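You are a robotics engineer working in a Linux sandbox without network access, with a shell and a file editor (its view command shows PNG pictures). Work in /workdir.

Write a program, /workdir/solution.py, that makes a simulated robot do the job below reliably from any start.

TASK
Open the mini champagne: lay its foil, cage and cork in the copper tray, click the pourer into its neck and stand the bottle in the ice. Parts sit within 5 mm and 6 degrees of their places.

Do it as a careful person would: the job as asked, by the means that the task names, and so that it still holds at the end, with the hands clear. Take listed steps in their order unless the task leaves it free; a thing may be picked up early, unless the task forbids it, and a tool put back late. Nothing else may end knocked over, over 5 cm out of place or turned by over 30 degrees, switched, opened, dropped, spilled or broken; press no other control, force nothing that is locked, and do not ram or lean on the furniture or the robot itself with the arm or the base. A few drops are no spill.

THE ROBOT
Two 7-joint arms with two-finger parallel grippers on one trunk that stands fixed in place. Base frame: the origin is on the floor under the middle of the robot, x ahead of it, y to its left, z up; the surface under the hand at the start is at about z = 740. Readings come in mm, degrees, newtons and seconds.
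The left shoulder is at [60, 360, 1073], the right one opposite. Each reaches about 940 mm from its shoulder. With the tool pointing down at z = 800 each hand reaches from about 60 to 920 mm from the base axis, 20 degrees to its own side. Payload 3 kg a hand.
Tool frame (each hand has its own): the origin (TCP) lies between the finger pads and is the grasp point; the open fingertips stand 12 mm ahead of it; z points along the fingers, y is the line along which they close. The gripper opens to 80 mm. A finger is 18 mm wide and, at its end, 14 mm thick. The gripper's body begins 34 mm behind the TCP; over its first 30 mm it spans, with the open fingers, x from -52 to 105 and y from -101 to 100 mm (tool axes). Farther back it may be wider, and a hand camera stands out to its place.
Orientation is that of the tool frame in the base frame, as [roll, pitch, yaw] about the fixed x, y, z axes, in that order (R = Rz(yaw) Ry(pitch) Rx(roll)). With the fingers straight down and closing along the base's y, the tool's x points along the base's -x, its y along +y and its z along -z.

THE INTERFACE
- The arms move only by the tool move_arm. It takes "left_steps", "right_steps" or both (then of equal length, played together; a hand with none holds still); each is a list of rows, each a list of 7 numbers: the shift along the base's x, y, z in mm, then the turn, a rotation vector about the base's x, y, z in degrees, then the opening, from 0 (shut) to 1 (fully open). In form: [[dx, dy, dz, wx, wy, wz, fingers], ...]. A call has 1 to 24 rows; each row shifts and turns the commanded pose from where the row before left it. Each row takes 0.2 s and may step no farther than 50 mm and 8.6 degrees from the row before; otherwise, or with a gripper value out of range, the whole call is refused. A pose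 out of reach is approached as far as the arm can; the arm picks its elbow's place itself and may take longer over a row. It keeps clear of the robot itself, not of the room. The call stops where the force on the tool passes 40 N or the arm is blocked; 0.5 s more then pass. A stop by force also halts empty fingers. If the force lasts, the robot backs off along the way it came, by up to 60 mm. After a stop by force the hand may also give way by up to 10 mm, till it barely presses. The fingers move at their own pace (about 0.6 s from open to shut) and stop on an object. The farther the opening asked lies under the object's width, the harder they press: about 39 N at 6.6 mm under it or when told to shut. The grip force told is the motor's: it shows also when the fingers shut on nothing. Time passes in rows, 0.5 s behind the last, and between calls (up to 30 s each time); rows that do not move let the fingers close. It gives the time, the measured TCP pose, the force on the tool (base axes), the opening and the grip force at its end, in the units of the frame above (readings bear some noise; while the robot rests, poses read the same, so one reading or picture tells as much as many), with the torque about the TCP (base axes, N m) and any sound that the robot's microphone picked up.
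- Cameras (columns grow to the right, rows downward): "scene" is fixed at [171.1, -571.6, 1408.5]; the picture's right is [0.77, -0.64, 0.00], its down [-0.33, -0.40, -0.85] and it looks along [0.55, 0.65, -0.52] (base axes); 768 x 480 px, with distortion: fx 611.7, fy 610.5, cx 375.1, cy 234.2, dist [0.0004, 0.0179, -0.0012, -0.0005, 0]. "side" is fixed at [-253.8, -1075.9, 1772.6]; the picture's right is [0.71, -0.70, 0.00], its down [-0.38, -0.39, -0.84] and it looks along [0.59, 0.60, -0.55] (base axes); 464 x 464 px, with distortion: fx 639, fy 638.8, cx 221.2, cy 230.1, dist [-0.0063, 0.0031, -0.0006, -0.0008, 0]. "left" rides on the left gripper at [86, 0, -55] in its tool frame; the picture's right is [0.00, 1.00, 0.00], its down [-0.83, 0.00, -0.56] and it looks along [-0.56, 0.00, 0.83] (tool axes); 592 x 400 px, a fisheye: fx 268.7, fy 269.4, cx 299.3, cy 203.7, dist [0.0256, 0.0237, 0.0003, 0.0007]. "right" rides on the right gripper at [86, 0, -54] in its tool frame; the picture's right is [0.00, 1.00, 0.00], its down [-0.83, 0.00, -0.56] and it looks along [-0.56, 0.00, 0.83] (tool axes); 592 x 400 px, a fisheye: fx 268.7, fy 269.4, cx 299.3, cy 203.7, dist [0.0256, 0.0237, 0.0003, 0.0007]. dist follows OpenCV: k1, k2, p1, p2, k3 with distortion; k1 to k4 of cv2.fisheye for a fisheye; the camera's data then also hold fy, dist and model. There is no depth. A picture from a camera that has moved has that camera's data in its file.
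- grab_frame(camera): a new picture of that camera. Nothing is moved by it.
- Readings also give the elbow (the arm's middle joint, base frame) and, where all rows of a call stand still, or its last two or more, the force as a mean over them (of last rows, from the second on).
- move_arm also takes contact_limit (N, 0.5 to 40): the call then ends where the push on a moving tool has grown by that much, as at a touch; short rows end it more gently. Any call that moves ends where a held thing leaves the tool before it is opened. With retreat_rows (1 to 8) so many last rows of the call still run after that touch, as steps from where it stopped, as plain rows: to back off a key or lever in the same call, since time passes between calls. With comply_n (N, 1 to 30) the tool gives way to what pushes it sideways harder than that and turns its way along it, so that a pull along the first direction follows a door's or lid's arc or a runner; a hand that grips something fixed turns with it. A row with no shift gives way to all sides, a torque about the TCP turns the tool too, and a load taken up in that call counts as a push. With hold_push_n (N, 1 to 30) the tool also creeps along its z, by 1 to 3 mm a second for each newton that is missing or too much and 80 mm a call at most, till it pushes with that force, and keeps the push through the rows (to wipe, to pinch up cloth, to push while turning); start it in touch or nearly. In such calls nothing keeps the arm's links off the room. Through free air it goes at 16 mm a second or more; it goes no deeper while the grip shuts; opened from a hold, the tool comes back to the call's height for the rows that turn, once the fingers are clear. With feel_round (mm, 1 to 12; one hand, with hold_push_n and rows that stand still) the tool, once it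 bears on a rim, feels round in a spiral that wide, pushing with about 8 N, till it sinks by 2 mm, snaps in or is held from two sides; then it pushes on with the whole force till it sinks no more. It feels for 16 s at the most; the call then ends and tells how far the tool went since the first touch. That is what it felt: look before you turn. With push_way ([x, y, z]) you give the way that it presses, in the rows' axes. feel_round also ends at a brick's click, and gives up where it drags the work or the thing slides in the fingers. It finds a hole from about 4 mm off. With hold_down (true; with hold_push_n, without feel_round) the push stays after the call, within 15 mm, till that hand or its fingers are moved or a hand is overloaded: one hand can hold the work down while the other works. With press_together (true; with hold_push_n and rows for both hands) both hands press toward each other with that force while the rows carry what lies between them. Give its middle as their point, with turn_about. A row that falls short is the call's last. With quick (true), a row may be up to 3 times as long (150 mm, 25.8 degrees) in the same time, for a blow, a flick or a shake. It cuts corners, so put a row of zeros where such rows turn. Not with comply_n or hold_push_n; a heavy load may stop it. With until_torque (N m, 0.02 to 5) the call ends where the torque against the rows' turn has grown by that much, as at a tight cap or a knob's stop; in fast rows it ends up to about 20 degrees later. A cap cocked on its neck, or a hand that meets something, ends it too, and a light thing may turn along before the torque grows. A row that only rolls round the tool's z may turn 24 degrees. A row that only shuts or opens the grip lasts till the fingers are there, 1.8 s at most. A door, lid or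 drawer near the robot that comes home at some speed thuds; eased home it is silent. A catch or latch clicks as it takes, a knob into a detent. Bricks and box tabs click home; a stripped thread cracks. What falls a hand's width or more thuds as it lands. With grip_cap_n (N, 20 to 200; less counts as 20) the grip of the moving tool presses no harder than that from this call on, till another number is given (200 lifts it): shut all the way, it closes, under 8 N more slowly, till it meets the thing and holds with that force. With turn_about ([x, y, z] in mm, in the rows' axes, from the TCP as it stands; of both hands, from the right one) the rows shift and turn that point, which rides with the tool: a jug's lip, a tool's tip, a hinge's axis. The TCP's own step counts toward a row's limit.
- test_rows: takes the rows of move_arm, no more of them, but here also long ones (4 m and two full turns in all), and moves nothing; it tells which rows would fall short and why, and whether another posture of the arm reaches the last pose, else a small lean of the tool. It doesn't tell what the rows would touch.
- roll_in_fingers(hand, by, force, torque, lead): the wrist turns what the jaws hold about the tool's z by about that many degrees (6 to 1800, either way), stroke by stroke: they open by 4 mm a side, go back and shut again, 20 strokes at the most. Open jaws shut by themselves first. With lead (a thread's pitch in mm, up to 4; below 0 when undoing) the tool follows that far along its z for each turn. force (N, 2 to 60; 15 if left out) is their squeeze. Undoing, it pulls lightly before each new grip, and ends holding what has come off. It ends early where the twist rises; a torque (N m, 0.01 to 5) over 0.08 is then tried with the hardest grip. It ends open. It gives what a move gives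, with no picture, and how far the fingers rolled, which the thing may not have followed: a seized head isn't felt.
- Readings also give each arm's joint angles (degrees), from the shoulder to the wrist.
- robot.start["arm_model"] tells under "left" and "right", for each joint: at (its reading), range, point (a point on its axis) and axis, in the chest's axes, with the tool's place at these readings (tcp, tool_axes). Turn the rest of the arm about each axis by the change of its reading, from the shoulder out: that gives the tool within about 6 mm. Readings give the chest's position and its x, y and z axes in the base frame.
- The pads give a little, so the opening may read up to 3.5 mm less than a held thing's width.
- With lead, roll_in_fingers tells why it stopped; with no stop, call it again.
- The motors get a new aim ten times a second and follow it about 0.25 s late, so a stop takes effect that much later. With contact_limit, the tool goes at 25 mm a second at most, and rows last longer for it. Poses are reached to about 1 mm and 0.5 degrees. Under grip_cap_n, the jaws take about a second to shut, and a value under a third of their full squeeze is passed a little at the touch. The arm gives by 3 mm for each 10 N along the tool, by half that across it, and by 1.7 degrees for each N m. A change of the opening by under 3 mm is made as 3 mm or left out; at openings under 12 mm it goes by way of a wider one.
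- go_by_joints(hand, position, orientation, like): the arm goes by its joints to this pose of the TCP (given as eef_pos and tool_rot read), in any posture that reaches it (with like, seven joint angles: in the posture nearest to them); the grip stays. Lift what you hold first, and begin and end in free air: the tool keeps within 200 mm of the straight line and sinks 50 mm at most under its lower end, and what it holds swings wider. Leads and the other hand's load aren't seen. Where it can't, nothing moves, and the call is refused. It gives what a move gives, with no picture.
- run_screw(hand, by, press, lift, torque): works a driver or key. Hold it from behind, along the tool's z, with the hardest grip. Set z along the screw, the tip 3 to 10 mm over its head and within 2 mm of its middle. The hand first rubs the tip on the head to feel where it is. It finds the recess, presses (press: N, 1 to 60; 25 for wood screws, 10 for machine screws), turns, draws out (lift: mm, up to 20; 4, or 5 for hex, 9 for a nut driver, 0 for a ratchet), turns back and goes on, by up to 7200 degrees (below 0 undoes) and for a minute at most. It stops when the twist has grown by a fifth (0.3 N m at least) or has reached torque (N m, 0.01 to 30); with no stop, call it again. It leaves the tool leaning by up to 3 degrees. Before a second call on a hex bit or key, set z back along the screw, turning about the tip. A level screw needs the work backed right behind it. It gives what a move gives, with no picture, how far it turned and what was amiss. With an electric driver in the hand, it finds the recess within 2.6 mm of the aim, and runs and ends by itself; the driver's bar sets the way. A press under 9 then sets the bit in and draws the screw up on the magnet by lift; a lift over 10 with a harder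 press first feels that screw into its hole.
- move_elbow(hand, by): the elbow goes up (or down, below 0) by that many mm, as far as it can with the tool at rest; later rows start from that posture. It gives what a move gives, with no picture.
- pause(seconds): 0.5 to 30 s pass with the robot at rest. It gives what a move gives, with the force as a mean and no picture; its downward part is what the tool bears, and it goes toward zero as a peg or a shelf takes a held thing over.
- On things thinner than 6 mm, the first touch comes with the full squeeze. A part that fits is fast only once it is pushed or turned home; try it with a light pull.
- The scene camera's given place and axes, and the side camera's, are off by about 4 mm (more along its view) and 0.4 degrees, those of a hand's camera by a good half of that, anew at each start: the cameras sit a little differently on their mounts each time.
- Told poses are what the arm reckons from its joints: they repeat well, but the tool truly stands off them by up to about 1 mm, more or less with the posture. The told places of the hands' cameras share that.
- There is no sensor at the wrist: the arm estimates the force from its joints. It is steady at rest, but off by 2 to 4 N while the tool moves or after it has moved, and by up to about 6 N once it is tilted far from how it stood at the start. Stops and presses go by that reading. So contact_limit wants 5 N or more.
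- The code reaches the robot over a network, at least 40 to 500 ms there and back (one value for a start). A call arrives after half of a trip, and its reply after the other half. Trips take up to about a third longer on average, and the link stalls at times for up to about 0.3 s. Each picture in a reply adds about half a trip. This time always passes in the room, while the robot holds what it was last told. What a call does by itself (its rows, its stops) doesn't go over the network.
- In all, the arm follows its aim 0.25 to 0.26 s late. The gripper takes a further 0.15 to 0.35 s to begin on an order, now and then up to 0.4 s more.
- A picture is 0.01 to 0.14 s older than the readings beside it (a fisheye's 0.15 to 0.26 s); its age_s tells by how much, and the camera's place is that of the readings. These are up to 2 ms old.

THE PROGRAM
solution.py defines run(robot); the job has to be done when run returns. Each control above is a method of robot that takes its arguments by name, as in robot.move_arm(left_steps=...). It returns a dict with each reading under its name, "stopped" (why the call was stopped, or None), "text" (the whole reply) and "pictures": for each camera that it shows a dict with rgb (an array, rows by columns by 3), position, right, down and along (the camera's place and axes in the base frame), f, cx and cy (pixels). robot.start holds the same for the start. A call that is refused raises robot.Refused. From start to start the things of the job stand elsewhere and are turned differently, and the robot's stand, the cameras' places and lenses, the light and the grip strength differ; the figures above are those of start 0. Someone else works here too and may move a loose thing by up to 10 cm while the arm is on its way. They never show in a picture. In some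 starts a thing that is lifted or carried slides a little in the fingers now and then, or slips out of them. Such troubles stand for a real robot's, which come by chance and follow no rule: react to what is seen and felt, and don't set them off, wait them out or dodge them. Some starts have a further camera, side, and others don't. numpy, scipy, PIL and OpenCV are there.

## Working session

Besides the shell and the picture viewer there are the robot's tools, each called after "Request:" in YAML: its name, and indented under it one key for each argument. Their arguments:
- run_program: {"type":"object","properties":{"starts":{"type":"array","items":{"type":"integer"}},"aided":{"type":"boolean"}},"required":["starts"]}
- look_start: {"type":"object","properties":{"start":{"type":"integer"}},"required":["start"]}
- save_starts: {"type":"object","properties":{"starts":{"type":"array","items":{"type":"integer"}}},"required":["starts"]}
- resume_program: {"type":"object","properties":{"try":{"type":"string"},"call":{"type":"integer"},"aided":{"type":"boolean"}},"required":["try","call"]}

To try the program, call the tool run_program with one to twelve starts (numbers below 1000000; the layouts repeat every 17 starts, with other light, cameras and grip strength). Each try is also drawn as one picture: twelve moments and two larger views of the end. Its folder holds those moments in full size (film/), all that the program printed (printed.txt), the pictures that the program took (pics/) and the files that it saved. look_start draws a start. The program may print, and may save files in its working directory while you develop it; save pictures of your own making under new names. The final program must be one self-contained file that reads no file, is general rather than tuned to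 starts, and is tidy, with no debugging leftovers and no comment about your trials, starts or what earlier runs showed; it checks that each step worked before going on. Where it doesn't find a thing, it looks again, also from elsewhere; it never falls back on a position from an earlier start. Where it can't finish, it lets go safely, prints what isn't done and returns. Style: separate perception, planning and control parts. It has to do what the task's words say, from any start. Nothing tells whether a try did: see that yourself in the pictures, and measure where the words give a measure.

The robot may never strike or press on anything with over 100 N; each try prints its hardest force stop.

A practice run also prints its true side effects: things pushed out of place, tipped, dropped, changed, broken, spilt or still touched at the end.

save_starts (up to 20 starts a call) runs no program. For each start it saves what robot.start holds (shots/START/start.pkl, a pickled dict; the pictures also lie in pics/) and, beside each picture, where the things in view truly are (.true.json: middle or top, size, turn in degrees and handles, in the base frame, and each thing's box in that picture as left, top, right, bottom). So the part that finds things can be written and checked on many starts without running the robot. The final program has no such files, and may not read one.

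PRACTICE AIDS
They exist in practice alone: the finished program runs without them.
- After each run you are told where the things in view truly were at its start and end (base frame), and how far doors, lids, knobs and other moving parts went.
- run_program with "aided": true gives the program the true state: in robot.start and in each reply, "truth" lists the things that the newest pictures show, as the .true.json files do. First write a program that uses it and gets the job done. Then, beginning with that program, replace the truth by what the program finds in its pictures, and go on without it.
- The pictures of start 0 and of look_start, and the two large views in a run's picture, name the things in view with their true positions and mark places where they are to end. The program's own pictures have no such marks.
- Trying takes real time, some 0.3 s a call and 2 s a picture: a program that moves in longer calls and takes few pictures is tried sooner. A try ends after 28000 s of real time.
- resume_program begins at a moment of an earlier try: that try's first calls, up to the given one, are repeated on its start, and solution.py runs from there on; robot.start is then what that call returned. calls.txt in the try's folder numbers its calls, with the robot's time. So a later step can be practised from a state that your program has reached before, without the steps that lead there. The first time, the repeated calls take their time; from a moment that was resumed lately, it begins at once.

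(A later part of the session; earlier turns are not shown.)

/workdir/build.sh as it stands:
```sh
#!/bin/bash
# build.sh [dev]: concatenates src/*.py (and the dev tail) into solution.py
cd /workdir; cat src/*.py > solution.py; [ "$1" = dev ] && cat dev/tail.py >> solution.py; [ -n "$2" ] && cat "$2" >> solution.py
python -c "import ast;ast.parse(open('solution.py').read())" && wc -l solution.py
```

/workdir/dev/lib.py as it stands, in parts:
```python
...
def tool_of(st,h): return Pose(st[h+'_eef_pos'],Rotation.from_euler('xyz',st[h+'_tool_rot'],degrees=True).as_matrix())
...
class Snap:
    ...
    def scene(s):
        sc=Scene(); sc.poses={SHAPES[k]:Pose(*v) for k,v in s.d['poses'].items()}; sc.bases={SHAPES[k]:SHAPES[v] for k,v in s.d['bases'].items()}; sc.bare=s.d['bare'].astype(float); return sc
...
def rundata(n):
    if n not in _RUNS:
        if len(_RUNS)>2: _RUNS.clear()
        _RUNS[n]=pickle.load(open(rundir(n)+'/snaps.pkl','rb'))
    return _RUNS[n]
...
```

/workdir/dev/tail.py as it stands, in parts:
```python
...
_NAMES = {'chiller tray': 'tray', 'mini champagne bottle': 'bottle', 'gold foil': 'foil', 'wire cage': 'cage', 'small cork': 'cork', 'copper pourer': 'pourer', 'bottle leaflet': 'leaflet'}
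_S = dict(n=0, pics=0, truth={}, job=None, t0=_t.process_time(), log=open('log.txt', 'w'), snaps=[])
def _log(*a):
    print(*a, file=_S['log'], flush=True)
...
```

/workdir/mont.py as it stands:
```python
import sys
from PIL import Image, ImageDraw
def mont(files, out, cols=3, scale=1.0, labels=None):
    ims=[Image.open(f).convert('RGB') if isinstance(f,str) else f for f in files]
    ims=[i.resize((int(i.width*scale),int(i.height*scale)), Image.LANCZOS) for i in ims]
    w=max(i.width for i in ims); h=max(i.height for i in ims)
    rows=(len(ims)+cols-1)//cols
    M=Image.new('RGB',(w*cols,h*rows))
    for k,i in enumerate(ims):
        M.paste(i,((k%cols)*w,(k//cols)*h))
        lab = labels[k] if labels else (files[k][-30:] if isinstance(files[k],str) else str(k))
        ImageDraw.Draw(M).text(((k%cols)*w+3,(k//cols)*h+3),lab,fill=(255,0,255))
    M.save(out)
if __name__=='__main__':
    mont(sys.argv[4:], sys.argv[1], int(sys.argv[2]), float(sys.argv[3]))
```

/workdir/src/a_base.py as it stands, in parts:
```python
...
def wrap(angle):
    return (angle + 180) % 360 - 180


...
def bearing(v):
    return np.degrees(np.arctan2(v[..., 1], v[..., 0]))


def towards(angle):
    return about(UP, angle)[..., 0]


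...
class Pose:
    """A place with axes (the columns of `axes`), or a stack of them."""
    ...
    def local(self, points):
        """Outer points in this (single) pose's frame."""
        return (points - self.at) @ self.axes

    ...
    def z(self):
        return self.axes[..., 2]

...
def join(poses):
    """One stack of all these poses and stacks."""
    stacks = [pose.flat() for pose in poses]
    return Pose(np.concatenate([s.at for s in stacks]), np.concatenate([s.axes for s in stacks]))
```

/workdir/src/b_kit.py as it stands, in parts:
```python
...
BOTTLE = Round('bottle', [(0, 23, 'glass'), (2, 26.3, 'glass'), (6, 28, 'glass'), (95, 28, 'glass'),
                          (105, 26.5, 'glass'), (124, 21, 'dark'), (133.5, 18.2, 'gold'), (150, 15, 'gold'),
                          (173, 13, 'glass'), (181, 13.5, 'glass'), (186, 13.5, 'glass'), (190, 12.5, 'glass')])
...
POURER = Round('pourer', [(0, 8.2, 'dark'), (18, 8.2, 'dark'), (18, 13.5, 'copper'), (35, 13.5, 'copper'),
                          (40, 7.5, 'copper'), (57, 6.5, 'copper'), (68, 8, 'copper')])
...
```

```bash
cd /workdir && cat dev/tail.py; cat dev/lib.py; sed -n 405,420p src/c_see.py; sed -n 505,700p src/c_see.py; grep -n "LABEL" src/*.py
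```

```text
# ---- dev tail (not part of the final program)
import time as _t, pickle as _pk, traceback as _tb
np.set_printoptions(precision=1, suppress=True, linewidth=200)
_NAMES = {'chiller tray': 'tray', 'mini champagne bottle': 'bottle', 'gold foil': 'foil', 'wire cage': 'cage', 'small cork': 'cork', 'copper pourer': 'pourer', 'bottle leaflet': 'leaflet'}
_S = dict(n=0, pics=0, truth={}, job=None, t0=_t.process_time(), log=open('log.txt', 'w'), snaps=[])
def _log(*a):
    print(*a, file=_S['log'], flush=True)
def _desc(t):
    h = bearing(t.axes[:, 1]) - 90
    return f"{t.at} h{wrap(h):.0f} t{np.degrees(np.arctan2(t.z @ towards(h), -t.z[2])):.0f} l{np.degrees(np.arcsin(t.axes[2, 1])):.0f}"
def _truth(r):
    for t in r.get('truth') or []:
        _S['truth'][_NAMES.get(t['name'], t['name'])] = t
_S['last'] = {}
def _watch(r):
    job = _S['job']
    for t in r.get('truth') or []:
        if t['name'] not in _NAMES: continue
        n = _NAMES[t['name']]; c = np.array(t['centre'], float)
        if n in ('foil', 'cage', 'cork') and any(p.name == n for p in job.scene.bases): continue
        hands = [h for h in (job.left, job.right) if h.load and h.load.shape.name == n and h.holding]
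        if not hands and n == 'pourer' and job.right.load and job.right.load.shape.name == 'bottle': hands = [job.right]
        if hands: key = (hands[0].side, id(hands[0].load)); v = hands[0].tool.local(c)
        else: key = None; v = c
        old = _S['last'].get(n)
        if old and old[0] == key and np.linalg.norm(v - old[1]) < 2: continue
        if old and old[0] == key: _log(f"    !! {n} {'SLID in ' + key[0] if key else 'MOVED'} by {v - old[1]} now {c} yaw {t.get('yaw')} tilt {t.get('tilt')}")
        _S['last'][n] = key, v
_call = Rig.call
def _c(self, control, **a):
    _S['n'] += 1
    try: r = _call(self, control, **a)
    except Setback as e: _log('  REFUSED', control, e); raise
    _watch(self.reading)
    if control != 'pause':
        side = a.get('hand') or ('left' if 'left_steps' in a else 'right'); R = self.reading; h = getattr(_S['job'], side)
        opts = {k: v for k, v in a.items() if k not in ('left_steps', 'right_steps', 'hand', 'position', 'orientation', 'like', 'push_way')}
        _log(f"  #{_S['n']} {R['time']:.0f}s {side[0]} {'J' if 'hand' in a else len(a[side + '_steps'])} {opts or ''} {_desc(h.tool)} F{h.read('force')} w{h.width}/{h.read('grip_force'):.0f} q{h.joints.round().astype(int)}",
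             f"dq{np.abs(h.joints - a['like']).max():.0f}" if 'like' in a else '', r or '', *[l for l in R['text'].splitlines() if l.startswith('heard')])
    return r
Rig.call = _c
def _p(self, camera):
    self.call('pause', seconds=0.5); _S['n'] += 1; _S['pics'] += 1
    r = self.robot.grab_frame(camera=camera); _S['truth'] = {}; _truth(r); job = _S['job']; h = getattr(job, camera); sc = job.scene
    _log(f"  #{_S['n']} picture {_S['pics']} {camera}")
    def P(p): return (np.array(p.at), np.array(p.axes))
    _S['snaps'].append(dict(n=_S['n'], side=camera, reading={k: v for k, v in self.reading.items() if k != 'pictures'}, mount=P(h.mount_error), truth=dict(_S['truth']),
        poses={k.name: P(v) for k, v in sc.poses.items()}, bases={k.name: v.name for k, v in sc.bases.items()}, bare=sc.bare.astype(np.int8),
        load=h.load and (h.load.shape.name, P(h.load.held)), picture={k: v for k, v in r['pictures'][camera].items()}))
    return r['pictures'][camera]
Rig.picture = _p
def _err(thing, pose):
    t = _S['truth'].get('pourer' if thing is STAND else thing.name)
    if not t or thing is LEAFLET: return ''
    mid = pose.at if thing in (TRAY, STAND) else pose.at + pose.z * {'bottle': 190}.get(thing.name, getattr(thing, 'length', 0)) / 2
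    return f"ERR {mid - t['centre']} yaw {wrap(pose.yaw - t['yaw']):.1f} tilt {angle_between(pose.z, UP):.1f}/{t.get('tilt')}"
def _wrap(cls, name, show):
    f = getattr(cls, name)
    def g(self, *a, **k):
        t = _t.process_time()
        try: r = f(self, *a, **k)
        except (NoWay, Setback) as e: _log(f'    {name} raised {e!r} ({_t.process_time() - t:.1f}s)'); raise
        _log(f'    {name}', show(self, r, *a), f'({_t.process_time() - t:.1f}s)'); return r
    setattr(cls, name, g)
def _seen(s, r, thing, *a): return f"{thing.name} {r} " + (f"{s.poses[thing].at} y{s.poses[thing].yaw:.1f} z{s.poses[thing].z} {_err(thing, s.poses[thing])}" if r else '')
_wrap(Scene, 'confirm', _seen); _wrap(Scene, 'find', _seen)
_wrap(Scene, 'label_is_clear', lambda s, r: r)
_wrap(Hand, 'lower', lambda s, r, *a: f'{r:.1f}')
_wrap(Scene, 'misplacement', lambda s, r, thing: f'{thing.name} {r:.1f} views {len(s.sightings.get(thing, []))}')
_wrap(Job, 'approach', lambda s, r, hand, thing, plan: f"{thing.name} cost {r.cost:.1f} pick {_desc(r.pick)} anchor {r.goal and r.goal.anchor and r.goal.anchor.name}")
_wrap(Job, 'carry', lambda s, r, *a: _desc(r))
_wrap(Planner, 'journey', lambda s, r, *a: [len(l) if isinstance(l, list) else 'J' for l in r])
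_wrap(Planner, 'delivery', lambda s, r, *a: len(r[1]))
_init = Job.__init__
def _i(self, robot): _S['job'] = self; _init(self, robot); _truth(robot.start)
Job.__init__ = _i
_run = run
def run(robot):
    try: _run(robot)
    except Exception: _log(_tb.format_exc()); print(_tb.format_exc()[-900:])
    _pk.dump(dict(snaps=_S['snaps'], start={k: v for k, v in robot.start.items() if k != 'pictures'}), open('snaps.pkl', 'wb'))
    print(f"calls {_S['n']} pictures {_S['pics']} cpu {_t.process_time() - _S['t0']:.0f}s time {_S['job'].rig.reading['time']:.0f}s")
import resource as _rs
_run2 = run
def run(robot):
    _run2(robot); print('rss', _rs.getrusage(_rs.RUSAGE_SELF).ru_maxrss // 1024)
def _tw(f, name):
    def g(pose, view):
        r = f(pose, view); t = _S['truth'].get('cage'); _log(f"    {name} {r} " + (f"err {wrap(pose.yaw + r - t['yaw']):.1f}" if t else '')); return r
    return g
held_cage_twist, standing_cage_twist = _tw(held_cage_twist, 'twist'), _tw(standing_cage_twist, 'twist standing')
_run3 = run
def run(robot):
    _run3(robot)
    if not robot.start.get('truth'): return
    T = {}
    for s in _S['snaps']: T.update(s['truth'])
    for t in robot.grab_frame(camera='scene').get('truth') or []: T[_NAMES.get(t['name'], t['name'])] = t
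    tray = Pose(T['tray']['centre'], about(UP, T['tray']['yaw']))
    out = [f"{p.name} {level_distance(tray.local(np.array(T[p.name]['centre'], float)), IN_TRAY[p].at):.1f}/z{T[p.name]['centre'][2]:.0f}/t{T[p.name].get('tilt')}" for p in (*PARTS, BOTTLE) if p.name in T]
    line = 'SCORE ' + ' '.join(out) + ' yaws ' + ' '.join(f"{wrap(T[n]['yaw'] - T['tray']['yaw']):.0f}" for n in ('cage', 'bottle') if n in T) + f" pourer z{T['pourer']['centre'][2]:.0f}"
    print(line); _log(line)
_gu = Job.give_up
def _g(self): _log(_tb.format_exc()); _gu(self)
Job.give_up = _g
# loads src/*.py as one namespace and adds drawing helpers
import sys,pickle,json,glob,time,os; sys.path.insert(0,'/workdir')
for _f in sorted(glob.glob('/workdir/src/*.py')): exec(compile(open(_f).read(),_f,'exec'))
from PIL import Image
from mont import mont
np.set_printoptions(precision=2,suppress=True,linewidth=200)
def start(s): return pickle.load(open(f'/workdir/shots/{s}/start.pkl','rb'))
def tool_of(st,h): return Pose(st[h+'_eef_pos'],Rotation.from_euler('xyz',st[h+'_tool_rot'],degrees=True).as_matrix())
def truth_of(s):
    T={}
    for c in ('right','left','scene','side'):
        try:
            for t in json.load(open(f'/workdir/shots/{s}/pics/000_{c}.true.json'))['things']: T[t['name']]=t
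        except FileNotFoundError: pass
    return T
def pic_of(png):
    d=json.load(open(png[:-4]+'.json')); d['rgb']=np.array(Image.open(png).convert('RGB')); return d
def draw(v,sets,s=3,crop=True,pad=20,base=None):
    im=cv2.resize((np.clip(v.image if base is None else base,0,1)*255).astype(np.uint8),None,fx=s,fy=s,interpolation=cv2.INTER_CUBIC); U=[]
    for P,col in zip(sets,[(0,255,0),(255,0,255),(0,255,255),(255,0,0),(255,255,0),(0,0,255)]*5):
        px=v.project(P); px=px[v.shows(P,px)]; uv=(px+.5)*s-.5; U.append(uv)
        for u in uv: cv2.circle(im,(int(round(u[0])),int(round(u[1]))),1,col,-1)
    U=np.concatenate(U)
    if crop and len(U): lo=np.maximum(U.min(0)-pad,0).astype(int); hi=(U.max(0)+pad).astype(int); im=im[lo[1]:hi[1],lo[0]:hi[0]]
    return Image.fromarray(im)
def outl(app,pose,v): return pose.place(app.outline(pose,v.eye)[0])
SHAPES={t.name:t for t in (TRAY,LEAFLET,STAND,BOTTLE,FOIL,CAGE,CORK,POURER)}
class Snap:
    """one picture of a run with the program's state before it"""
    def __init__(s,d,st):
        s.d=d; s.st=st; s.side=d['side']; r=d['reading']; s.tool=tool_of(r,s.side); s.width=r[s.side+'_width']; s.truth=d['truth']; s.n=d['n']
        o='left' if s.side=='right' else 'right'
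        s.other=Arm(st,o).solids(np.array(r[o+'_joint angles']),r[o+'_width'])
        s.view=View(d['picture'],Pose(*d['mount']),hand_solids(s.tool,s.width)).behind(s.other)
        s.held=d['load'] and Pose(*d['load'][1]); s.load=d['load'] and SHAPES[d['load'][0]]
    def scene(s):
        sc=Scene(); sc.poses={SHAPES[k]:Pose(*v) for k,v in s.d['poses'].items()}; sc.bases={SHAPES[k]:SHAPES[v] for k,v in s.d['bases'].items()}; sc.bare=s.d['bare'].astype(float); return sc
def rundir(n): return glob.glob(f'/workdir/runs/{n:03d}_*' if isinstance(n,int) else '/workdir/runs/%03d_start%d'%n)[0]
_RUNS={}
def rundata(n):
    if n not in _RUNS:
        if len(_RUNS)>2: _RUNS.clear()
        _RUNS[n]=pickle.load(open(rundir(n)+'/snaps.pkl','rb'))
    return _RUNS[n]
def snap(n,i): d=rundata(n); return Snap(d['snaps'][i-1],d['start'])
def scatter(sets,xr,yr,title='',size=(620,420),lines=()):
    im=np.full((size[1],size[0],3),255,np.uint8)
    def px(x,y): return np.stack([(np.asarray(x)-xr[0])/(xr[1]-xr[0])*size[0],(yr[1]-np.asarray(y))/(yr[1]-yr[0])*size[1]],-1).astype(int)
    for ax,r in enumerate((xr,yr)):
        st=next(s for s in (.25,.5,1,2,5,10,20,50,100) if (r[1]-r[0])/s<17)
        for v in np.arange(np.ceil(r[0]/st)*st,r[1],st):
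            a,b=(px(v,yr[0]),px(v,yr[1])) if ax==0 else (px(xr[0],v),px(xr[1],v))
            cv2.line(im,tuple(map(int,a)),tuple(map(int,b)),(215,215,215) if v else (120,120,120),1); cv2.putText(im,f'{v:g}',(int(a[0])+2,int(a[1])-3),0,.38,(0,0,0))
    for (x,y),col in zip(sets,[(220,0,0),(0,0,220),(0,150,0),(200,120,0),(150,0,150),(0,160,160)]*9):
        for u in px(x,y): cv2.circle(im,tuple(map(int,u)),1,col,-1 if len(x)<1500 else 0) if len(x)<1500 else (0<=u[0]<size[0] and 0<=u[1]<size[1] and im.__setitem__((u[1],u[0]),col))
    for x,y in lines: cv2.polylines(im,[px(x,y).astype(np.int32)],False,(0,0,0),1)
    cv2.putText(im,title,(60,14),0,.5,(0,0,0)); return Image.fromarray(im)
def all_snaps(runs):
    for run in runs:
        for i in range(3,len(rundata(run)['snaps'])+1): yield run,i,snap(run,i)
    same = np.isin(patch, patch[sown][unusual[sown] < 0.15]) & (unusual < 0.45)
    return np.where(same, 1, -1 * shown)[len(seeds):]


def label_evidence(pose, view):
    """For each degree round the bottle: above zero where the view shows the label, below where it shows glass."""
    normals = towards(np.arange(360.0))
    points = pose.place((BOTTLE.radius * normals[:, None] + np.outer(LABEL_HEIGHTS, UP)).reshape(-1, 3))
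    label, shown = (a.reshape(360, -1) for a in view.read(points, PAINTS.index('label')))
    eye = pose.local(view.eye)
    facing = normals @ unit(eye * (1, 1, 0)) - BOTTLE.radius / np.hypot(*eye[:2])
    face_on = 0.05 * ramp(facing, 0.25, 0.6) + ramp(facing, 0.6, 0.9) ** 2
    side_on = ramp(angle_between(unit(eye - UP * np.mean(LABEL_HEIGHTS)), UP), 22, 45)
    return face_on * side_on * ramp(np.linalg.norm(eye), 120, 300) * np.mean(2 * label - shown, 1)


    lying = about(UP, HEADINGS[::2]) @ about(EY, 90)
    ways = np.eye(3)[None], HEAD_DOWN[None], lying
    return [shape.resting(middles[:, None], axes, ground[:, None]).flat() for axes in ways]


class Scene:
    """What is known of the things and of the table."""
    FOUND = 0.45    # the least match at which a thing counts as seen

    def __init__(self):
        self.poses = {}     # of the things that stand by themselves
        self.bases = {FOIL: BOTTLE, CAGE: BOTTLE, CORK: BOTTLE, POURER: STAND}
        self.sightings = {}
        self.label = np.zeros(360)
        self.bare = np.zeros(len(AREA))

    def whole(self, thing):
        return self.bases.get(thing, thing)

    def pose(self, thing):
        base = self.whole(thing)
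        return self.poses[base] @ Pose(UP * SEATS.get((thing, base), 0))

    def shape(self, thing):
        return dressed(thing, tuple(part for part, base in self.bases.items() if base is thing))

    def frames(self):
        """The frames in which goals are given. That of the bottle does not turn with its label."""
        return {thing: pose @ Pose(axes=about(UP, -pose.yaw * (thing is BOTTLE))) for thing, pose in self.poses.items()}

    def solids(self, *without):
        things = [thing for thing in (*self.poses, *self.bases)
                  if self.whole(thing) in self.poses and not {thing, self.whole(thing)} & {*without}]
        return [solid.moved(self.pose(thing)) for thing in things for solid in thing.solids]

    def put(self, thing, pose):
        """Notes that a thing has come to stand somewhere else."""
        self.take(thing)
        self.poses[thing] = pose

    def take(self, thing):
        self.label *= 0.1 if thing is BOTTLE else 1
        self.sightings.pop(self.whole(thing), None)
        self.bases.pop(thing, None)
        self.poses.pop(thing, None)

    def seat(self, part, base):
        self.take(part)
        self.bases[part] = base

    def settled(self, shape, pose):
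        """The pose at which a thing comes to rest that is let go at this one."""
        if shape in (TRAY, LEAFLET, STAND):
            return Pose((*pose.at[:2], TABLE), about(UP, pose.yaw))
        tilt, tilts = angle_between(pose.z, UP), np.array((0, 180, *shape.tilts))
        rest = tilts[np.argmin(np.abs(tilts - tilt) + 15 * (tilts % 180 == 0))]
        centre = shape.middle(pose) if rest % 180 else pose.at + pose.z * shape.length * (rest > 0)
        axes = about(unit(np.cross(UP, pose.z)), rest - tilt) @ pose.axes
        return shape.resting(centre, axes, self.ground(centre[None])[0])

    def misplacement(self, thing):
        """How far a thing is from its place. Each view measures it against the tray, so that its errors cancel."""
        pose, ends = self.pose(thing), np.outer((0, thing.length), UP)
        in_tray = self.poses[TRAY].inverse() @ pose
        seen, weights = [in_tray], [1e-9]
        for view in self.sightings.get(thing, []):
            if self.in_sight(thing, view):
                tray, part = (self.refine(t, self.poses[t], self.past_others(t, [view]))[0] for t in (TRAY, thing))
                seen.append(tray.inverse() @ part)
                weights.append(np.linalg.norm(view.eye - pose.at) ** -2)
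        offsets = np.average(join(seen).place(ends), 0, weights) - IN_TRAY[thing].place(ends)
        twist = abs(in_tray.yaw) if thing is CAGE else 0
        return max(np.linalg.norm(offsets * (1, 1, 0.3), axis=1).max(), MM_PER_DEGREE * twist)

    def label_is_clear(self):
        """Whether an edge of the label has been seen squarely, so that the bottle's turn is well known."""
        beside = np.arange(4, 14)
        return max(min(self.label[edge - side * beside].mean(), -self.label[edge + side * beside].mean())
                   for edge, side in zip(LABEL_EDGES, (-1, 1))) > 0.2

    def ground(self, points):
        """The height of what a part would rest on at these points."""
        local = self.poses[TRAY].local(points)
        in_tray = np.all(np.abs(local[:, :2]) < TRAY.half, axis=1)
        off = level_distance(local, (TRAY.bucket_x, 0, 0))
        zones = [off < TRAY.well_radius - 8, off < TRAY.bucket_radius - 8, in_tray]
        return TABLE + np.select(zones, [TRAY.well_floor, TRAY.ice, TRAY.floor])

    def table(self):
        """Where in AREA the table is known to be, as a grid."""
        table = binary_closing(self.bare.reshape(len(AREA_X), -1) > 0)
        shadowed = TRAY.solids[1].moved(self.poses[TRAY]).distance(AREA) < 60
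        return table | (binary_fill_holes(table) & shadowed.reshape(table.shape))

    def room(self, without):
        """For each point of AREA: how far it is from the table's edge and from anything else on the table."""
        room = distance_transform_edt(self.table()).ravel() * CELL
        for solid in self.solids(without):
            room = np.minimum(room, solid.distance(AREA + 10 * UP))
        return room

    def clutter_distance(self):
        """For each point of AREA: how far it is from whatever stands behind the bare part of the table."""
        table = self.table()
        return distance_transform_edt(table | ~np.maximum.accumulate(table, axis=0)).ravel() * CELL

    def map_table(self, view):
        tray = appearance_of(TRAY)
        seeds = self.poses[TRAY].place(tray.track + 30 * tray.normals)
        self.bare += plain_surface(view.behind(self.solids()), seeds)
        for thing, pose in self.poses.items():
            footprint = np.min([solid.distance(pose.local(AREA)) for solid in thing.solids], axis=0)
            self.bare[footprint < 18] = 1

    def share_shown(self, thing, view, step=np.zeros(3)):
        """How much of a thing the view shows, or would show after the camera has made this step."""
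        return appearance_of(self.shape(thing)).share_shown(self.poses[thing].shifted(-step), view)

    def past_others(self, thing, views):
        return [view.behind(self.solids(thing)) for view in views]

    def in_sight(self, thing, view):
        return self.share_shown(thing, *self.past_others(thing, [view])) > 0.5

    def refine(self, thing, pose, views):
        if thing in (TRAY, LEAFLET):
            spread = (4, 4, 0.7, 0.1, 0.1, 2)
        elif thing in (BOTTLE, STAND):
            spread = (4, 4, 0.7, 0.4, 0.4, 0.001)
        else:
            spread = (4, 4, 0.7, 0.5, 0.5, 0.001) if abs(pose.z[2]) > 0.7 else (4, 4, 0.7, 0.001, 8, 8)
        frame = np.eye(3) if abs(pose.z[2]) > 0.7 else about(UP, bearing(pose.z))
        return appearance_of(self.shape(thing)).fit(pose, views, spread, frame)

    def search_near(self, thing, views):
        """The pose close to its known one at which a thing best matches the views, and that match."""
        known = self.settled(thing, self.poses[thing])
        swing = 4 if thing in (TRAY, LEAFLET) else 20 if abs(known.z[2]) < 0.7 else 0
        around = known.shifted(lattice(*[(0, -5, 5, -10, 10)] * 2, [0]))
        return appearance_of(self.shape(thing)).search(around, views, 5, swing)

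    def confirm(self, thing, view):
        """Measures a thing at about its known place. False if it is not there."""
        known, clear = self.settled(thing, self.poses[thing]), self.past_others(thing, [view])
        pose, match = self.search_near(thing, clear)
        if match < self.FOUND:
            return False
        pose, _ = self.refine(thing, pose, clear)
        earlier = self.sightings.get(thing, [])[-2:] if pose.near(known, 5, 12) else []
        if earlier:
            pose, _ = self.refine(thing, known, self.past_others(thing, earlier) + clear)
        self.note(thing, pose, earlier + [view])
        return True

    def note(self, thing, pose, views):
        known = self.poses.get(thing)
        moved = known is None or not pose.near(known, 12, 6)
        if thing is TRAY and known is not None and moved:
            for other in [t for t in IN_TRAY if t in self.poses and self.ground(self.poses[t].at[None])[0] > TABLE]:
                self.put(other, pose @ known.inverse() @ self.poses[other])
        if thing is BOTTLE:
            fresh = self.past_others(thing, views if moved else views[-1:])
            self.label = self.label * (0.02 if moved else 1) + sum(label_evidence(pose, view) for view in fresh)
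            stripe = ramp(np.abs(wrap(np.arange(360) - np.mean(LABEL_EDGES))) - np.ptp(LABEL_EDGES) / 2, 2, -2)
            score = np.array([self.label @ np.roll(stripe, shift) + 1e-6 * (shift == 0) for shift in range(360)])
            best = towards(np.arange(360.0)[score > score.max() - 0.002 * np.ptp(score)])
            shift = int(np.rint(bearing(best.sum(0))))
            pose, self.label = pose @ Pose(axes=about(UP, shift)), np.roll(self.label, -shift)
        else:
            pose = self.settled(thing, pose)
        is_reversed = standing_foil_is_reversed if abs(pose.z[2]) > 0.7 else lying_foil_is_reversed
        if thing is FOIL and is_reversed(pose, *self.past_others(thing, views[-1:])):
            pose = pose @ Pose(UP * FOIL.length, HEAD_DOWN)
        self.poses[thing], self.sightings[thing] = pose, views

    def guesses(self, thing, views):
        """Poses from which to search for a thing: a stack for each way that it may rest, with the turn to try."""
        if thing is TRAY:
            return [(appearance_of(TRAY).guesses(views), 10)]
        if thing is LEAFLET:
            around = AREA[::2][np.abs(level_distance(AREA[::2], self.poses[TRAY].at) - 205) < 125]
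            around = around[np.rint(around[:, 0] / CELL) % 2 == 0]
            facing = bearing(around - self.poses[TRAY].at)[:, None] - 90 + np.arange(-60, 61, 8)
            return [(Pose(around[:, None], about(UP, facing)).flat(), 8)]
        if thing not in SMALL:
            return [(Pose(AREA), 0)]
        on_table = distance_transform_edt(~binary_fill_holes(self.table())).ravel() * CELL < 60
        middles = (AREA[on_table, None] + lattice(*[(0, CELL / 2)] * 2, [0])).reshape(-1, 3)
        ground = self.ground(middles)
        probes = middles[:, None] + (ground[:, None] - TABLE + np.array([14, 30]))[..., None] * UP
        likely = np.argsort(-sum(view.read(probes, PAINTS.index(thing.paints[-1]))[0].max(1) for view in views))[:600]
        return list(zip(resting_poses(thing, middles[likely], ground[likely]), (0, 0, 20)))

    def find(self, thing, views):
        """Looks for a thing anywhere in the views. False if it is not seen; a small one must show in two of them."""
        appearance = appearance_of(self.shape(thing))
src/b_kit.py:141:LABEL_EDGES, LABEL_HEIGHTS = (-163, -17), (32, 44, 56, 68)     # bearings round the bottle, and heights on it
src/c_see.py:412:    points = pose.place((BOTTLE.radius * normals[:, None] + np.outer(LABEL_HEIGHTS, UP)).reshape(-1, 3))
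src/c_see.py:417:    side_on = ramp(angle_between(unit(eye - UP * np.mean(LABEL_HEIGHTS)), UP), 22, 45)
src/c_see.py:583:                   for edge, side in zip(LABEL_EDGES, (-1, 1))) > 0.2
src/c_see.py:668:            stripe = ramp(np.abs(wrap(np.arange(360) - np.mean(LABEL_EDGES))) - np.ptp(LABEL_EDGES) / 2, 2, -2)
src/f_job.py:132:                self.search(BOTTLE, fronts=towards(self.scene.pose(BOTTLE).yaw + np.array(LABEL_EDGES)))
```

```bash
cd /workdir && for d in runs/08[4-7]_*; do echo "$(basename $d) $(grep -E 'confirm bottle True|find bottle True|approach bottle|approach pourer' $d/log.txt | sed -E 's/.*approach bottle.*/PICK/; s/.*approach pourer.*/pourer/; s/.* yaw (-?[0-9.]+) .*/\1/' | grep -v confirm | tr '\n' ' ') | $(grep -o 'yaws .* p' $d/log.txt)"; done
```

```text
084_start194 -2.0 -2.0 PICK 1.0 2.0 2.0 2.0 pourer 2.0 1.0 1.0 PICK 1.1 -0.9 -0.9 PICK -1.0 -1.0 -1.0 PICK -0.3  | yaws 1 0 p
084_start207 1.0 2.0 PICK -2.6 -2.6 -2.6 -1.6 -1.6 pourer -1.6 -2.4 -2.4 PICK -2.2  | yaws -1 3 p
084_start208 -0.0 -0.0 PICK 4.7 4.7 4.7 4.7 4.7 7.7 7.7 7.7 7.7 pourer 7.7 -1.3 -1.3 -1.3 PICK -1.9 -1.9 -1.9 PICK -1.6 0.4 -0.6 PICK -2.3  | yaws -1 2 p
084_start209 1.0 0.0 PICK 0.5 0.5 0.5 0.5 pourer 0.5 0.5 0.5 PICK 0.4  | yaws 1 -1 p
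084_start210 -1.0 -1.0 -1.0 PICK -0.1 -0.1 -0.1 0.9 pourer 0.9 -0.8 -1.8 PICK -5.1  | yaws 0 5 p
084_start211 -1.0 -2.0 PICK 1.1 0.1 -0.9 -0.9 pourer -1.9 -0.9 -0.9 PICK 1.5 0.5 PICK 0.7 0.7 0.7 PICK 0.9  | yaws 1 -1 p
084_start212 -9.0 -10.0 PICK 0.3 0.3 -0.7 -0.7 pourer -0.7 1.4 0.4 PICK 1.1  | yaws 0 -1 p
084_start213 1.0 -0.0 PICK -0.2 -0.2 -0.2 -0.2 pourer -0.2 -0.2 -0.2 PICK 1.1  | yaws 1 -1 p
085_start214 -11.0 0.0 0.0 PICK 3.8 2.8 2.8 2.8 pourer 2.8 1.9 1.9 PICK 1.4 -1.6 -1.6 PICK -2.0  | yaws -1 1 p
085_start215 -2.0 -2.0 PICK 1.2 0.2 1.2 1.2 pourer 1.2 -1.2 -1.2 PICK -1.2  | yaws -2 1 p
085_start216 30.0 -1.0 0.0 PICK -0.2 -0.2 -1.2 -1.2 pourer -2.2 0.8 0.8 PICK 0.5  | yaws 1 0 p
085_start217 0.0 -0.0 PICK -0.3 -1.3 -0.3 -0.3 pourer 0.7 -0.3 -0.3 PICK -0.4  | yaws 0 1 p
085_start218 3.0 3.0 PICK -2.3 -2.3 -1.3 -1.3 -0.3 pourer -0.3 -0.3 -1.4 -1.4 PICK -1.5 0.5 -0.5 PICK -0.8 -0.8 PICK -1.6  | yaws 0 1 p
085_start219 3.0 3.0 PICK -3.0 -2.0 -2.0 -2.0 pourer -2.0 -0.4 -0.4 PICK -0.6 -0.6 0.4 -0.6 -0.6 PICK -0.6  | yaws 1 1 p
085_start220 0.0 0.0 PICK -0.9 -0.9 0.1 1.1 pourer 1.1 1.0 1.0 PICK 1.1  | yaws 1 -1 p
085_start221 3.0 1.0 PICK 2.7 1.7 1.7 1.7 2.7 pourer 2.7 3.6 3.6 3.6 3.6 PICK 3.1 -1.9 -1.9 PICK -2.2  | yaws 0 2 p
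086_start222 -0.0 -0.0 PICK 0.1 1.1 0.1 0.1 2.1 2.1 3.1 pourer 5.1 -1.0 -1.0 PICK -1.6 0.4 0.4 PICK 0.4  | yaws 3 0 p
086_start223 -3.0 -4.0 PICK -1.2 -1.2 -1.2 -2.2 pourer -2.2 -1.2 -1.2 PICK -0.8  | yaws -2 1 p
086_start224 1.0 1.0 PICK -1.9 -1.9 -1.9 -0.9 -0.9 pourer 0.1 -0.9 -0.9 PICK -0.5  | yaws -1 1 p
086_start225 2.0 1.0 1.0 PICK 4.8 4.8 4.8 4.8 4.8 4.8 4.8 4.8 3.8 pourer 3.8 -1.2 -2.2 -2.2 PICK -1.6 -0.6 -0.6 PICK -1.2  | yaws 1 1 p
086_start226 2.0 2.0 PICK 2.3 1.3 1.3 1.3 pourer 1.3 2.1 2.1 PICK 2.7  | yaws 1 -3 p
086_start227 0.0 0.0 PICK -2.0 -2.0 -1.0 -1.0 pourer -1.0 -2.0 -2.0 PICK -2.0  | yaws 1 2 p
086_start228 -4.0 -3.0 PICK 2.0 2.0 1.0 1.0 pourer 1.0 0.9 -0.1 PICK 0.5 -0.5 -1.5 PICK -1.8  | yaws 1 2 p
086_start229 -16.0 -17.0 -16.0 -16.0 PICK 1.2 1.2 1.2 2.2 pourer 2.2 1.3 0.3 PICK -0.3  | yaws -2 0 p
087_start230 1.0 0.0 PICK -0.0 0.0 0.0 0.0 pourer 0.0 -0.2 -0.2 PICK -0.9  | yaws 0 1 p
087_start231 -3.0 -1.0 -1.0 PICK 2.7 1.7 1.7 1.7 pourer 1.7 1.8 1.8 PICK 1.6 1.6 PICK 1.9 0.9 -0.1 PICK -0.5  | yaws -2 0 p
087_start232 -1.0 -1.0 PICK 5.1 4.1 2.1 PICK 1.1 1.1 1.1 1.1 pourer 0.1 0.0 -0.0 PICK 0.2  | yaws 1 0 p
087_start233 -1.0 0.0 PICK 1.0 1.0 1.0 1.0 pourer -0.0 2.0 1.0 PICK -3.5  | yaws 0 3 p
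087_start234 1.0  | yaws 107 p
087_start235 1.0 1.0 PICK -1.9 -0.9 -0.9 -0.9 0.1 pourer 0.1 -0.7 -0.7 PICK -1.0 -1.0 -1.0 PICK -1.3  | yaws 0 1 p
087_start236 5.0 5.0 PICK -1.0 PICK -0.5 -0.5 0.5 0.5 pourer 0.5 1.3 1.3 PICK 4.5  | yaws 1 -5 p
087_start237 -1.0 -2.0 PICK 0.1 -0.9 0.1 0.1 pourer 1.1 0.3 0.3 PICK 3.2  | yaws -1 -3 p
```

```bash
cd /workdir/dev && export OMP_NUM_THREADS=1 OPENBLAS_NUM_THREADS=1 && cat > z8.py <<'E'
from lib import *
for d in sorted(glob.glob('/workdir/runs/08[4-7]_*')):
    n=(int(d.split('/')[-1][:3]),int(d.split('start')[-1]))
    S=rundata(n)['snaps']; out=[]
    idx=[i for i,s in enumerate(S) if s['load'] and s['load'][0]=='bottle' and s['side']=='right']
    if not idx: continue
    last=idx[-1]; first=last
    while first-1 in idx: first-=1
    for i in range(first-1,min(last+2,len(S))):
        s=S[i]; t=s['truth'].get('bottle')
        if not t: out.append('-'); continue
        tool=tool_of(s['reading'],'right')
        p=tool@Pose(*s['load'][1]) if i in idx else Pose(*s['poses']['bottle'])
        e=p.at+95*p.z-t['centre']
        out.append(f"{'H' if i in idx else ''}{wrap(p.yaw-t['yaw']):.1f} [{e[0]:.1f} {e[1]:.1f} {e[2]:.0f}] t{t.get('tilt')}")
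    tool=tool_of(S[last]['reading'],'right'); h=bearing(tool.axes[:,1])-90
    print(n[1],f"tilt {np.degrees(np.arctan2(tool.z@towards(h),-tool.z[2])):.0f}",' | '.join(out))
E
python z8.py; grep -n "" ../runs/087_start233/log.txt | tail -42 | cut -c1-170 | head -30
```

```text
194 tilt -52 -1.0 [0.6 -0.4 -0] t0 | H-0.9 [-1.0 0.4 1] t0 | H-0.4 [-0.9 0.1 1] t0 | -0.3 [-0.6 -0.4 0] t0
207 tilt -60 -2.4 [-1.5 -1.9 0] t0 | H-3.0 [-0.2 -1.0 -0] t0 | H-3.0 [-0.4 -1.1 0] t0 | -2.2 [0.3 -1.6 0] t0
208 tilt -52 0.4 [0.9 0.0 -1] t0 | H-2.9 [0.2 0.1 6] t1 | H-2.7 [0.9 0.1 6] t1 | -2.3 [0.4 -0.2 0] t0
209 tilt -53 0.5 [0.1 1.3 -0] t0 | H0.4 [0.7 -0.0 0] t0 | H0.4 [0.7 -0.8 0] t0 | 0.4 [0.1 0.4 0] t0
210 tilt -60 -0.8 [-1.7 -2.0 -1] t0 | H-1.7 [0.7 -1.3 0] t1 | H-4.7 [1.8 -0.9 3] t1 | -5.1 [-0.9 -2.9 0] t0
211 tilt -53 0.7 [1.8 -1.2 0] t0 | H0.6 [0.9 -3.4 -0] t1 | H0.5 [0.8 -3.1 -0] t1 | 0.9 [1.3 -2.8 0] t0
212 tilt -53 1.4 [-0.5 -0.3 -0] t0 | H0.8 [0.0 0.4 -0] t0 | H0.8 [0.2 0.6 -0] t0 | 1.1 [-0.5 -0.2 0] t0
213 tilt -52 -0.2 [0.8 -1.0 -1] t0 | H0.9 [-0.8 1.5 5] t1 | H1.1 [-0.5 1.9 5] t1 | 1.1 [0.1 0.6 0] t0
214 tilt -53 -1.6 [0.4 -0.4 -1] t0 | H-1.3 [1.7 -1.4 -1] t1 | H-1.6 [1.4 -0.9 -1] t1 | -2.0 [1.9 -1.6 0] t0
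215 tilt -60 -1.2 [1.6 -2.1 -1] t0 | H-0.5 [0.8 -0.4 1] t0 | H-0.4 [0.8 -0.7 1] t1 | H-0.3 [0.7 0.1 0] t1 | H-0.4 [0.5 -0.3 1] t1 | -1.2 [0.9 -0.8 0] t0
216 tilt -52 0.8 [1.6 -1.0 -1] t0 | H0.5 [1.5 -0.1 0] t0 | H0.3 [1.1 -0.3 0] t1 | 0.5 [0.4 0.1 0] t0
217 tilt -52 -0.3 [-1.2 -0.0 -1] t0 | H0.1 [-0.4 1.1 -1] t1 | -0.4 [-1.4 1.1 0] t0
218 tilt -53 -0.8 [0.3 0.7 -0] t0 | H-1.5 [0.7 -2.0 3] t1 | H-1.3 [0.7 -1.9 2] t1 | -1.6 [0.6 -1.3 0] t0
219 tilt -53 -0.6 [-1.2 -0.3 -1] t0 | H-1.1 [-1.1 0.3 -3] t1 | -0.6 [-1.8 0.2 0] t0
220 tilt -52 1.0 [0.4 -0.2 0] t0 | H1.0 [-0.1 0.4 -0] t0 | 1.1 [-0.0 -0.9 0] t0
221 tilt -53 -1.9 [0.5 -0.9 -1] t0 | H-1.8 [0.4 -1.3 -1] t0 | H-1.8 [0.3 -1.1 -2] t1 | -2.2 [0.6 -2.6 0] t0
222 tilt -53 0.4 [0.0 -0.2 0] t0 | H0.7 [-0.3 0.1 -1] t0 | H0.7 [-0.4 0.0 -1] t0 | 0.4 [-1.2 0.1 0] t0
223 tilt -53 -1.2 [0.6 0.5 -0] t0 | H-1.4 [-0.9 0.1 -0] t1 | H-1.4 [-1.1 -1.1 0] t1 | -0.8 [-1.3 -0.4 0] t0
224 tilt -60 -0.9 [-2.4 -2.0 -1] t0 | H-0.6 [0.0 -0.8 -1] t1 | H-0.6 [0.3 -0.8 -2] t1 | H-0.7 [0.2 -0.7 -2] t1 | H-0.7 [0.1 -0.6 -1] t1 | -0.5 [0.2 -1.4 0] t0
225 tilt -60 -0.6 [0.3 0.1 -0] t0 | H-1.2 [0.4 -0.3 -0] t1 | H-1.1 [0.1 0.0 -1] t1 | -1.2 [0.2 0.9 0] t0
226 tilt -53 2.1 [1.2 -0.4 -1] t0 | H2.7 [0.4 0.4 -3] t1 | H2.1 [0.0 0.6 -3] t1 | 2.7 [1.5 0.5 0] t0
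227 tilt -60 -2.0 [0.8 -1.0 -0] t0 | H-1.9 [49.3 -29.9 58] t24 | H-3.1 [-3.5 1.5 71] t1 | H-2.0 [-8.2 5.3 20] t3 | H-2.0 [-1.8 1.0 20] t0 | -2.0 [1.2 -1.9 0] t0
228 tilt -53 -0.5 [0.8 -0.3 -0] t0 | H-1.8 [0.1 1.4 1] t1 | H-2.4 [0.1 1.4 0] t1 | -1.8 [1.2 0.8 0] t0
229 tilt -53 1.3 [-1.6 -0.5 -1] t0 | H0.2 [-1.2 0.7 -1] t1 | H0.2 [-1.8 -0.2 -1] t1 | -0.3 [-2.3 -0.2 0] t0
230 tilt -53 -0.2 [-0.7 -0.2 -0] t0 | H-0.4 [0.7 -1.9 -0] t0 | H-0.3 [1.3 -2.1 -0] t0 | -0.9 [0.7 -1.4 0] t0
231 tilt -53 0.9 [-0.0 0.2 0] t0 | H-0.4 [-0.5 -0.6 -0] t0 | H-0.5 [-0.2 -0.2 3] t0 | -0.5 [-0.7 0.1 0] t0
232 tilt -60 0.0 [2.1 -2.8 -0] t0 | H0.0 [0.5 -1.1 -1] t1 | H0.0 [0.8 -1.3 -0] t1 | H0.2 [1.0 -1.2 -0] t1 | H-0.1 [1.1 -0.9 -0] t1 | 0.2 [1.5 -1.1 0] t0
233 tilt -60 2.0 [3.1 -2.2 -1] t0 | H-2.1 [-0.6 -0.0 1] t1 | H-2.2 [-0.9 -0.9 0] t1 | -3.5 [-0.9 -0.0 0] t0
235 tilt -60 -1.0 [0.6 -1.0 0] t0 | H-0.8 [0.9 0.6 -1] t1 | H-0.8 [0.0 1.3 -1] t1 | -1.3 [0.5 1.7 0] t0
236 tilt -60 1.3 [0.4 -0.7 -1] t0 | H1.0 [-0.0 0.5 -0] t0 | H0.9 [-0.1 -0.2 -0] t0 | 4.5 [-0.7 0.7 0] t0
237 tilt -60 0.3 [0.1 -0.1 -0] t0 | H0.2 [-0.7 0.9 -2] t0 | H0.2 [-0.8 0.7 -2] t0 | 3.2 [-1.5 2.2 0] t0
309:  #237 439s r 1 {'grip_cap_n': 200} [630.   82.6 905.2] h-159 t-60 l0 F[0.8 0.6 2.1] w28.8/37 q[  48   35  -12  101 -136   16  -28]  
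310:  #238 440s r 1 {'grip_cap_n': 200} [630.   82.6 905.2] h-159 t-60 l0 F[0.8 0.7 2.1] w28.8/37 q[  48   35  -12  101 -136   16  -28]  
311:    !! bottle MOVED by [ 0.  1. 37.] now [629.  82. 872.] yaw 121.0 tilt 0
312:    !! pourer MOVED by [-1.  1. 37.] now [629.  83. 983.] yaw -80.0 tilt 0
313:  #239 442s r 11  [629.8  82.8 942.3] h-159 t-60 l0 F[ 1.3  2.3 -3.4] w28.8/37 q[  49   31  -14  101 -131   13  -34]  
314:    delivery 21 (0.1s)
315:  #240 447s r 21  [ 680.4 -215.9 1039.2] h77 t-60 l-0 F[ 4.   0.6 -4.3] w28.5/37 q[ 46  46 -30  69 -28 104 -57]  
316:  #242 picture 35 right
317:  #243 450s r 4  [ 587.6 -123.3 1038.9] h77 t-60 l-0 F[ 3.1 -0.1 -4.1] w28.5/37 q[ 58  40 -28  78 -25 109 -48]  
318:  #245 picture 36 right
319:  #246 453s r 4  [ 680.9 -216.5 1039.5] h77 t-60 l0 F[ 3.9  0.2 -4.2] w28.5/37 q[ 46  46 -30  69 -28 104 -58]  
320:    confirm tray True [ 734.8 -219.1  740. ] y-3.4 z[0. 0. 1.] ERR [  0.8  -1.1 -48. ] yaw -0.4 tilt 0.0/0 (0.1s)
321:  #247 453s r 1  [ 679.7 -214.9 1038.2] h77 t-60 l0 F[ 4.7 -0.8 -4.2] w28.5/37 q[ 46  46 -30  69 -28 104 -57]  
322:  #248 454s r 1  [ 679.9 -216.2 1039.5] h77 t-60 l-0 F[ 4.1 -0.2 -4.3] w28.5/37 q[ 46  46 -30  69 -28 104 -57]  
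323:    carry [ 679.9 -215.8  922. ] h77 t-60 l0 (0.3s)
324:  #249 458s r 17 {'contact_limit': 7.0} [ 679.4 -216.3  956.6] h77 t-60 l0 F[ 3.  -0.6 -2.2] w28.5/37 q[ 45  51 -28  72 -26  98 -52]  
325:    !! bottle SLID in right by [-3.7  0.3  1.8] now [ 680. -215.  852.] yaw 0.0 tilt 1
326:    !! pourer SLID in right by [-3.8 -0.6  1.6] now [ 680. -214.  963.] yaw 160.0 tilt 1
327:  #250 463s r 24 {'contact_limit': 5} [ 680.  -216.3  927.3] h77 t-60 l0 F[ 4.6  0.8 -2.9] w27.8/37 q[ 44  53 -27  72 -26  96 -51]  
328:  #251 465s r 6 {'contact_limit': 5} [ 680.1 -215.9  927.1] h77 t-60 l-0 F[ 4.5  1.2 -3.4] w27.8/38 q[ 44  53 -27  72 -26  96 -50]  stopped in row 4 (right hand): the
329:  #252 466s r 6 {'contact_limit': 5} [ 679.6 -215.6  927.2] h77 t-60 l-0 F[ 4.3  1.1 -3.6] w27.8/37 q[ 44  53 -27  72 -26  96 -50]  stopped in row 3 (right hand): the
330:    lower 5.2 (0.0s)
331:  #253 467s r 1  [ 679.7 -215.6  927.3] h77 t-60 l-0 F[4.2 0.9 0.1] w53.8/0 q[ 44  53 -27  72 -26  96 -50]  
332:  #254 469s r 6  [ 693.5 -157.2  962.5] h77 t-60 l-0 F[ 3.8 -1.8 -0.8] w53.8/0 q[ 43  62 -26  50 -24 109 -54]  
333:  #256 picture 37 right
334:    confirm bottle True [ 683.5 -215.2  756.2] y-3.5 z[-0. -0.  1.] ERR [2.1 0.3 0.2] yaw -3.5 tilt 0.4/0 (0.1s)
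335:    misplacement bottle 3.6 views 1 (0.1s)
336:    journey [21] (0.1s)
337:  #257 476s r 21  [ 719.4 -284.8  920.6] h60 t10 l0 F[0.1 0.4 0.2] w53.8/0 q[ 20  28 -17 105  24  44 -70]  
338:  #259 picture 38 right
```

```bash
cd /workdir && ls runs/098_start247 runs/098_start247/pics | head -20; tail -32 runs/098_start247/calls.txt | cut -c1-220; sed -n 120,165p src/b_kit.py
```

```text
runs/098_start247:
calls.txt
film
film.png
pics
printed.txt
solution.py

runs/098_start247/pics:
000_left.json
000_left.png
000_right.json
000_right.png
000_scene.json
000_scene.png
000_side.json
000_side.png
002_left.json
002_left.png
004_right.json
226 477.1 s move_arm
227 480.9 s go_by_joints
228 481.9 s move_arm
229 483.1 s pause
230 483.4 s grab_frame
231 484.8 s move_arm
232 488.5 s move_arm
233 489.8 s move_arm
234 490.7 s move_arm
235 493.7 s move_arm
236 496.9 s move_arm
237 498.1 s pause
238 498.3 s grab_frame
239 500.0 s move_arm
240 501.2 s pause
241 501.4 s grab_frame
242 503.1 s move_arm
243 507.3 s move_arm
244 512.8 s move_arm
245 514.1 s move_arm
246 515.5 s move_arm
247 516.9 s move_arm
248 518.8 s move_arm
249 520.0 s pause
250 520.2 s grab_frame
251 526.6 s move_arm
252 528.3 s move_arm
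253 529.5 s pause
254 529.8 s grab_frame
255 532.0 s move_arm
256 534.1 s go_by_joints
257 535.1 s move_arm
    name = 'leaflet'
    half_width, slope = 210.0, about(EX, -30) @ UP
    solids = [Solid(Pose(153 * slope + 6 * EY, about(EX, -30)), (half_width, 8, 153)),
              box((-half_width, 0, 0), (half_width, 193, 12))]


TRAY, LEAFLET = Tray(), Leaflet()
PARTS = FOIL, CAGE, CORK
SMALL = (*PARTS, POURER)      # these may come to rest any way up
HEAD_DOWN = about(EX, 180)

# How high each part sits on its base, and where the leaflet puts each thing in the tray.
SEATS = {(FOIL, BOTTLE): 170, (CAGE, BOTTLE): 175, (CORK, BOTTLE): 174, (POURER, BOTTLE): 172, (POURER, STAND): 3}
IN_TRAY = {FOIL: Pose((40, 35, TRAY.floor)), CAGE: Pose((95, 25, TRAY.floor)),
           CORK: Pose((65, -35, TRAY.floor + CORK.length), HEAD_DOWN),
           BOTTLE: Pose((TRAY.bucket_x, 0, TRAY.well_floor))}

# The cage's wires: the bearings of its legs, and the radius and height of its two rings.
CAGE_LEGS, CAGE_FOOT, CAGE_CROWN = np.arange(46.0, 360, 90), (15.2, 0.7), (10.5, 34.5)
CAGE_CAP = drum(14, 24, 35)

LABEL_EDGES, LABEL_HEIGHTS = (-163, -17), (32, 44, 56, 68)     # bearings round the bottle, and heights on it


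@cache
def dressed(base, parts):
    """The outer shape of a thing with these parts on it."""
    if not parts:
        return base
    layers = [(base, 0)] + [(part, SEATS[part, base]) for part in parts]
    bands = [(h0 + seat, h1 + seat, r0, r1, paint) for shape, seat in layers
             for (h0, h1), (r0, r1), paint in zip(pairwise(shape.heights), pairwise(shape.radii), shape.paints)
             if h1 > h0 and paint]
    levels, profile = np.unique([band[:2] for band in bands]), []
    for span in pairwise(levels):
        covering = [(np.interp(span, band[:2], band[2:4]), band[4]) for band in bands
                    if band[0] < np.mean(span) < band[1]]
        radii, paint = max(covering, key=lambda layer: layer[0].sum())
        if profile and abs(profile[-1][1] - radii[0]) < 0.01:
            profile.pop()
        elif profile and profile[-1][1] < radii[0]:
            profile[-1] = (*profile[-1][:2], paint)
        profile += [(span[0], radii[0], paint), (span[1], radii[1], paint)]
    return Round(base.name, profile)
```

```bash
cd /workdir && cat > dev/y80.py <<'E'

_watch0 = _watch
def _watch(r):
    _watch0(r)
    job = _S['job']
    if job.scene.bases.get(POURER) is BOTTLE:
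        T = {_NAMES.get(t['name']): t for t in r.get('truth') or []}
        if 'bottle' in T:
            b = T['bottle']; tool = job.right.tool; h = bearing(tool.axes[:, 1]) - 90
            neck = np.array(T['pourer']['centre'], float) if 'pourer' in T else None
            _log(f"    YAW {b['yaw']} rel {wrap(b['yaw'] - h):.1f} at {b['centre']} t{b.get('tilt')} in tool {tool.local(np.array(b['centre'], float))}")
E
./build.sh dev dev/y80.py
```

```text
2635 solution.py
```

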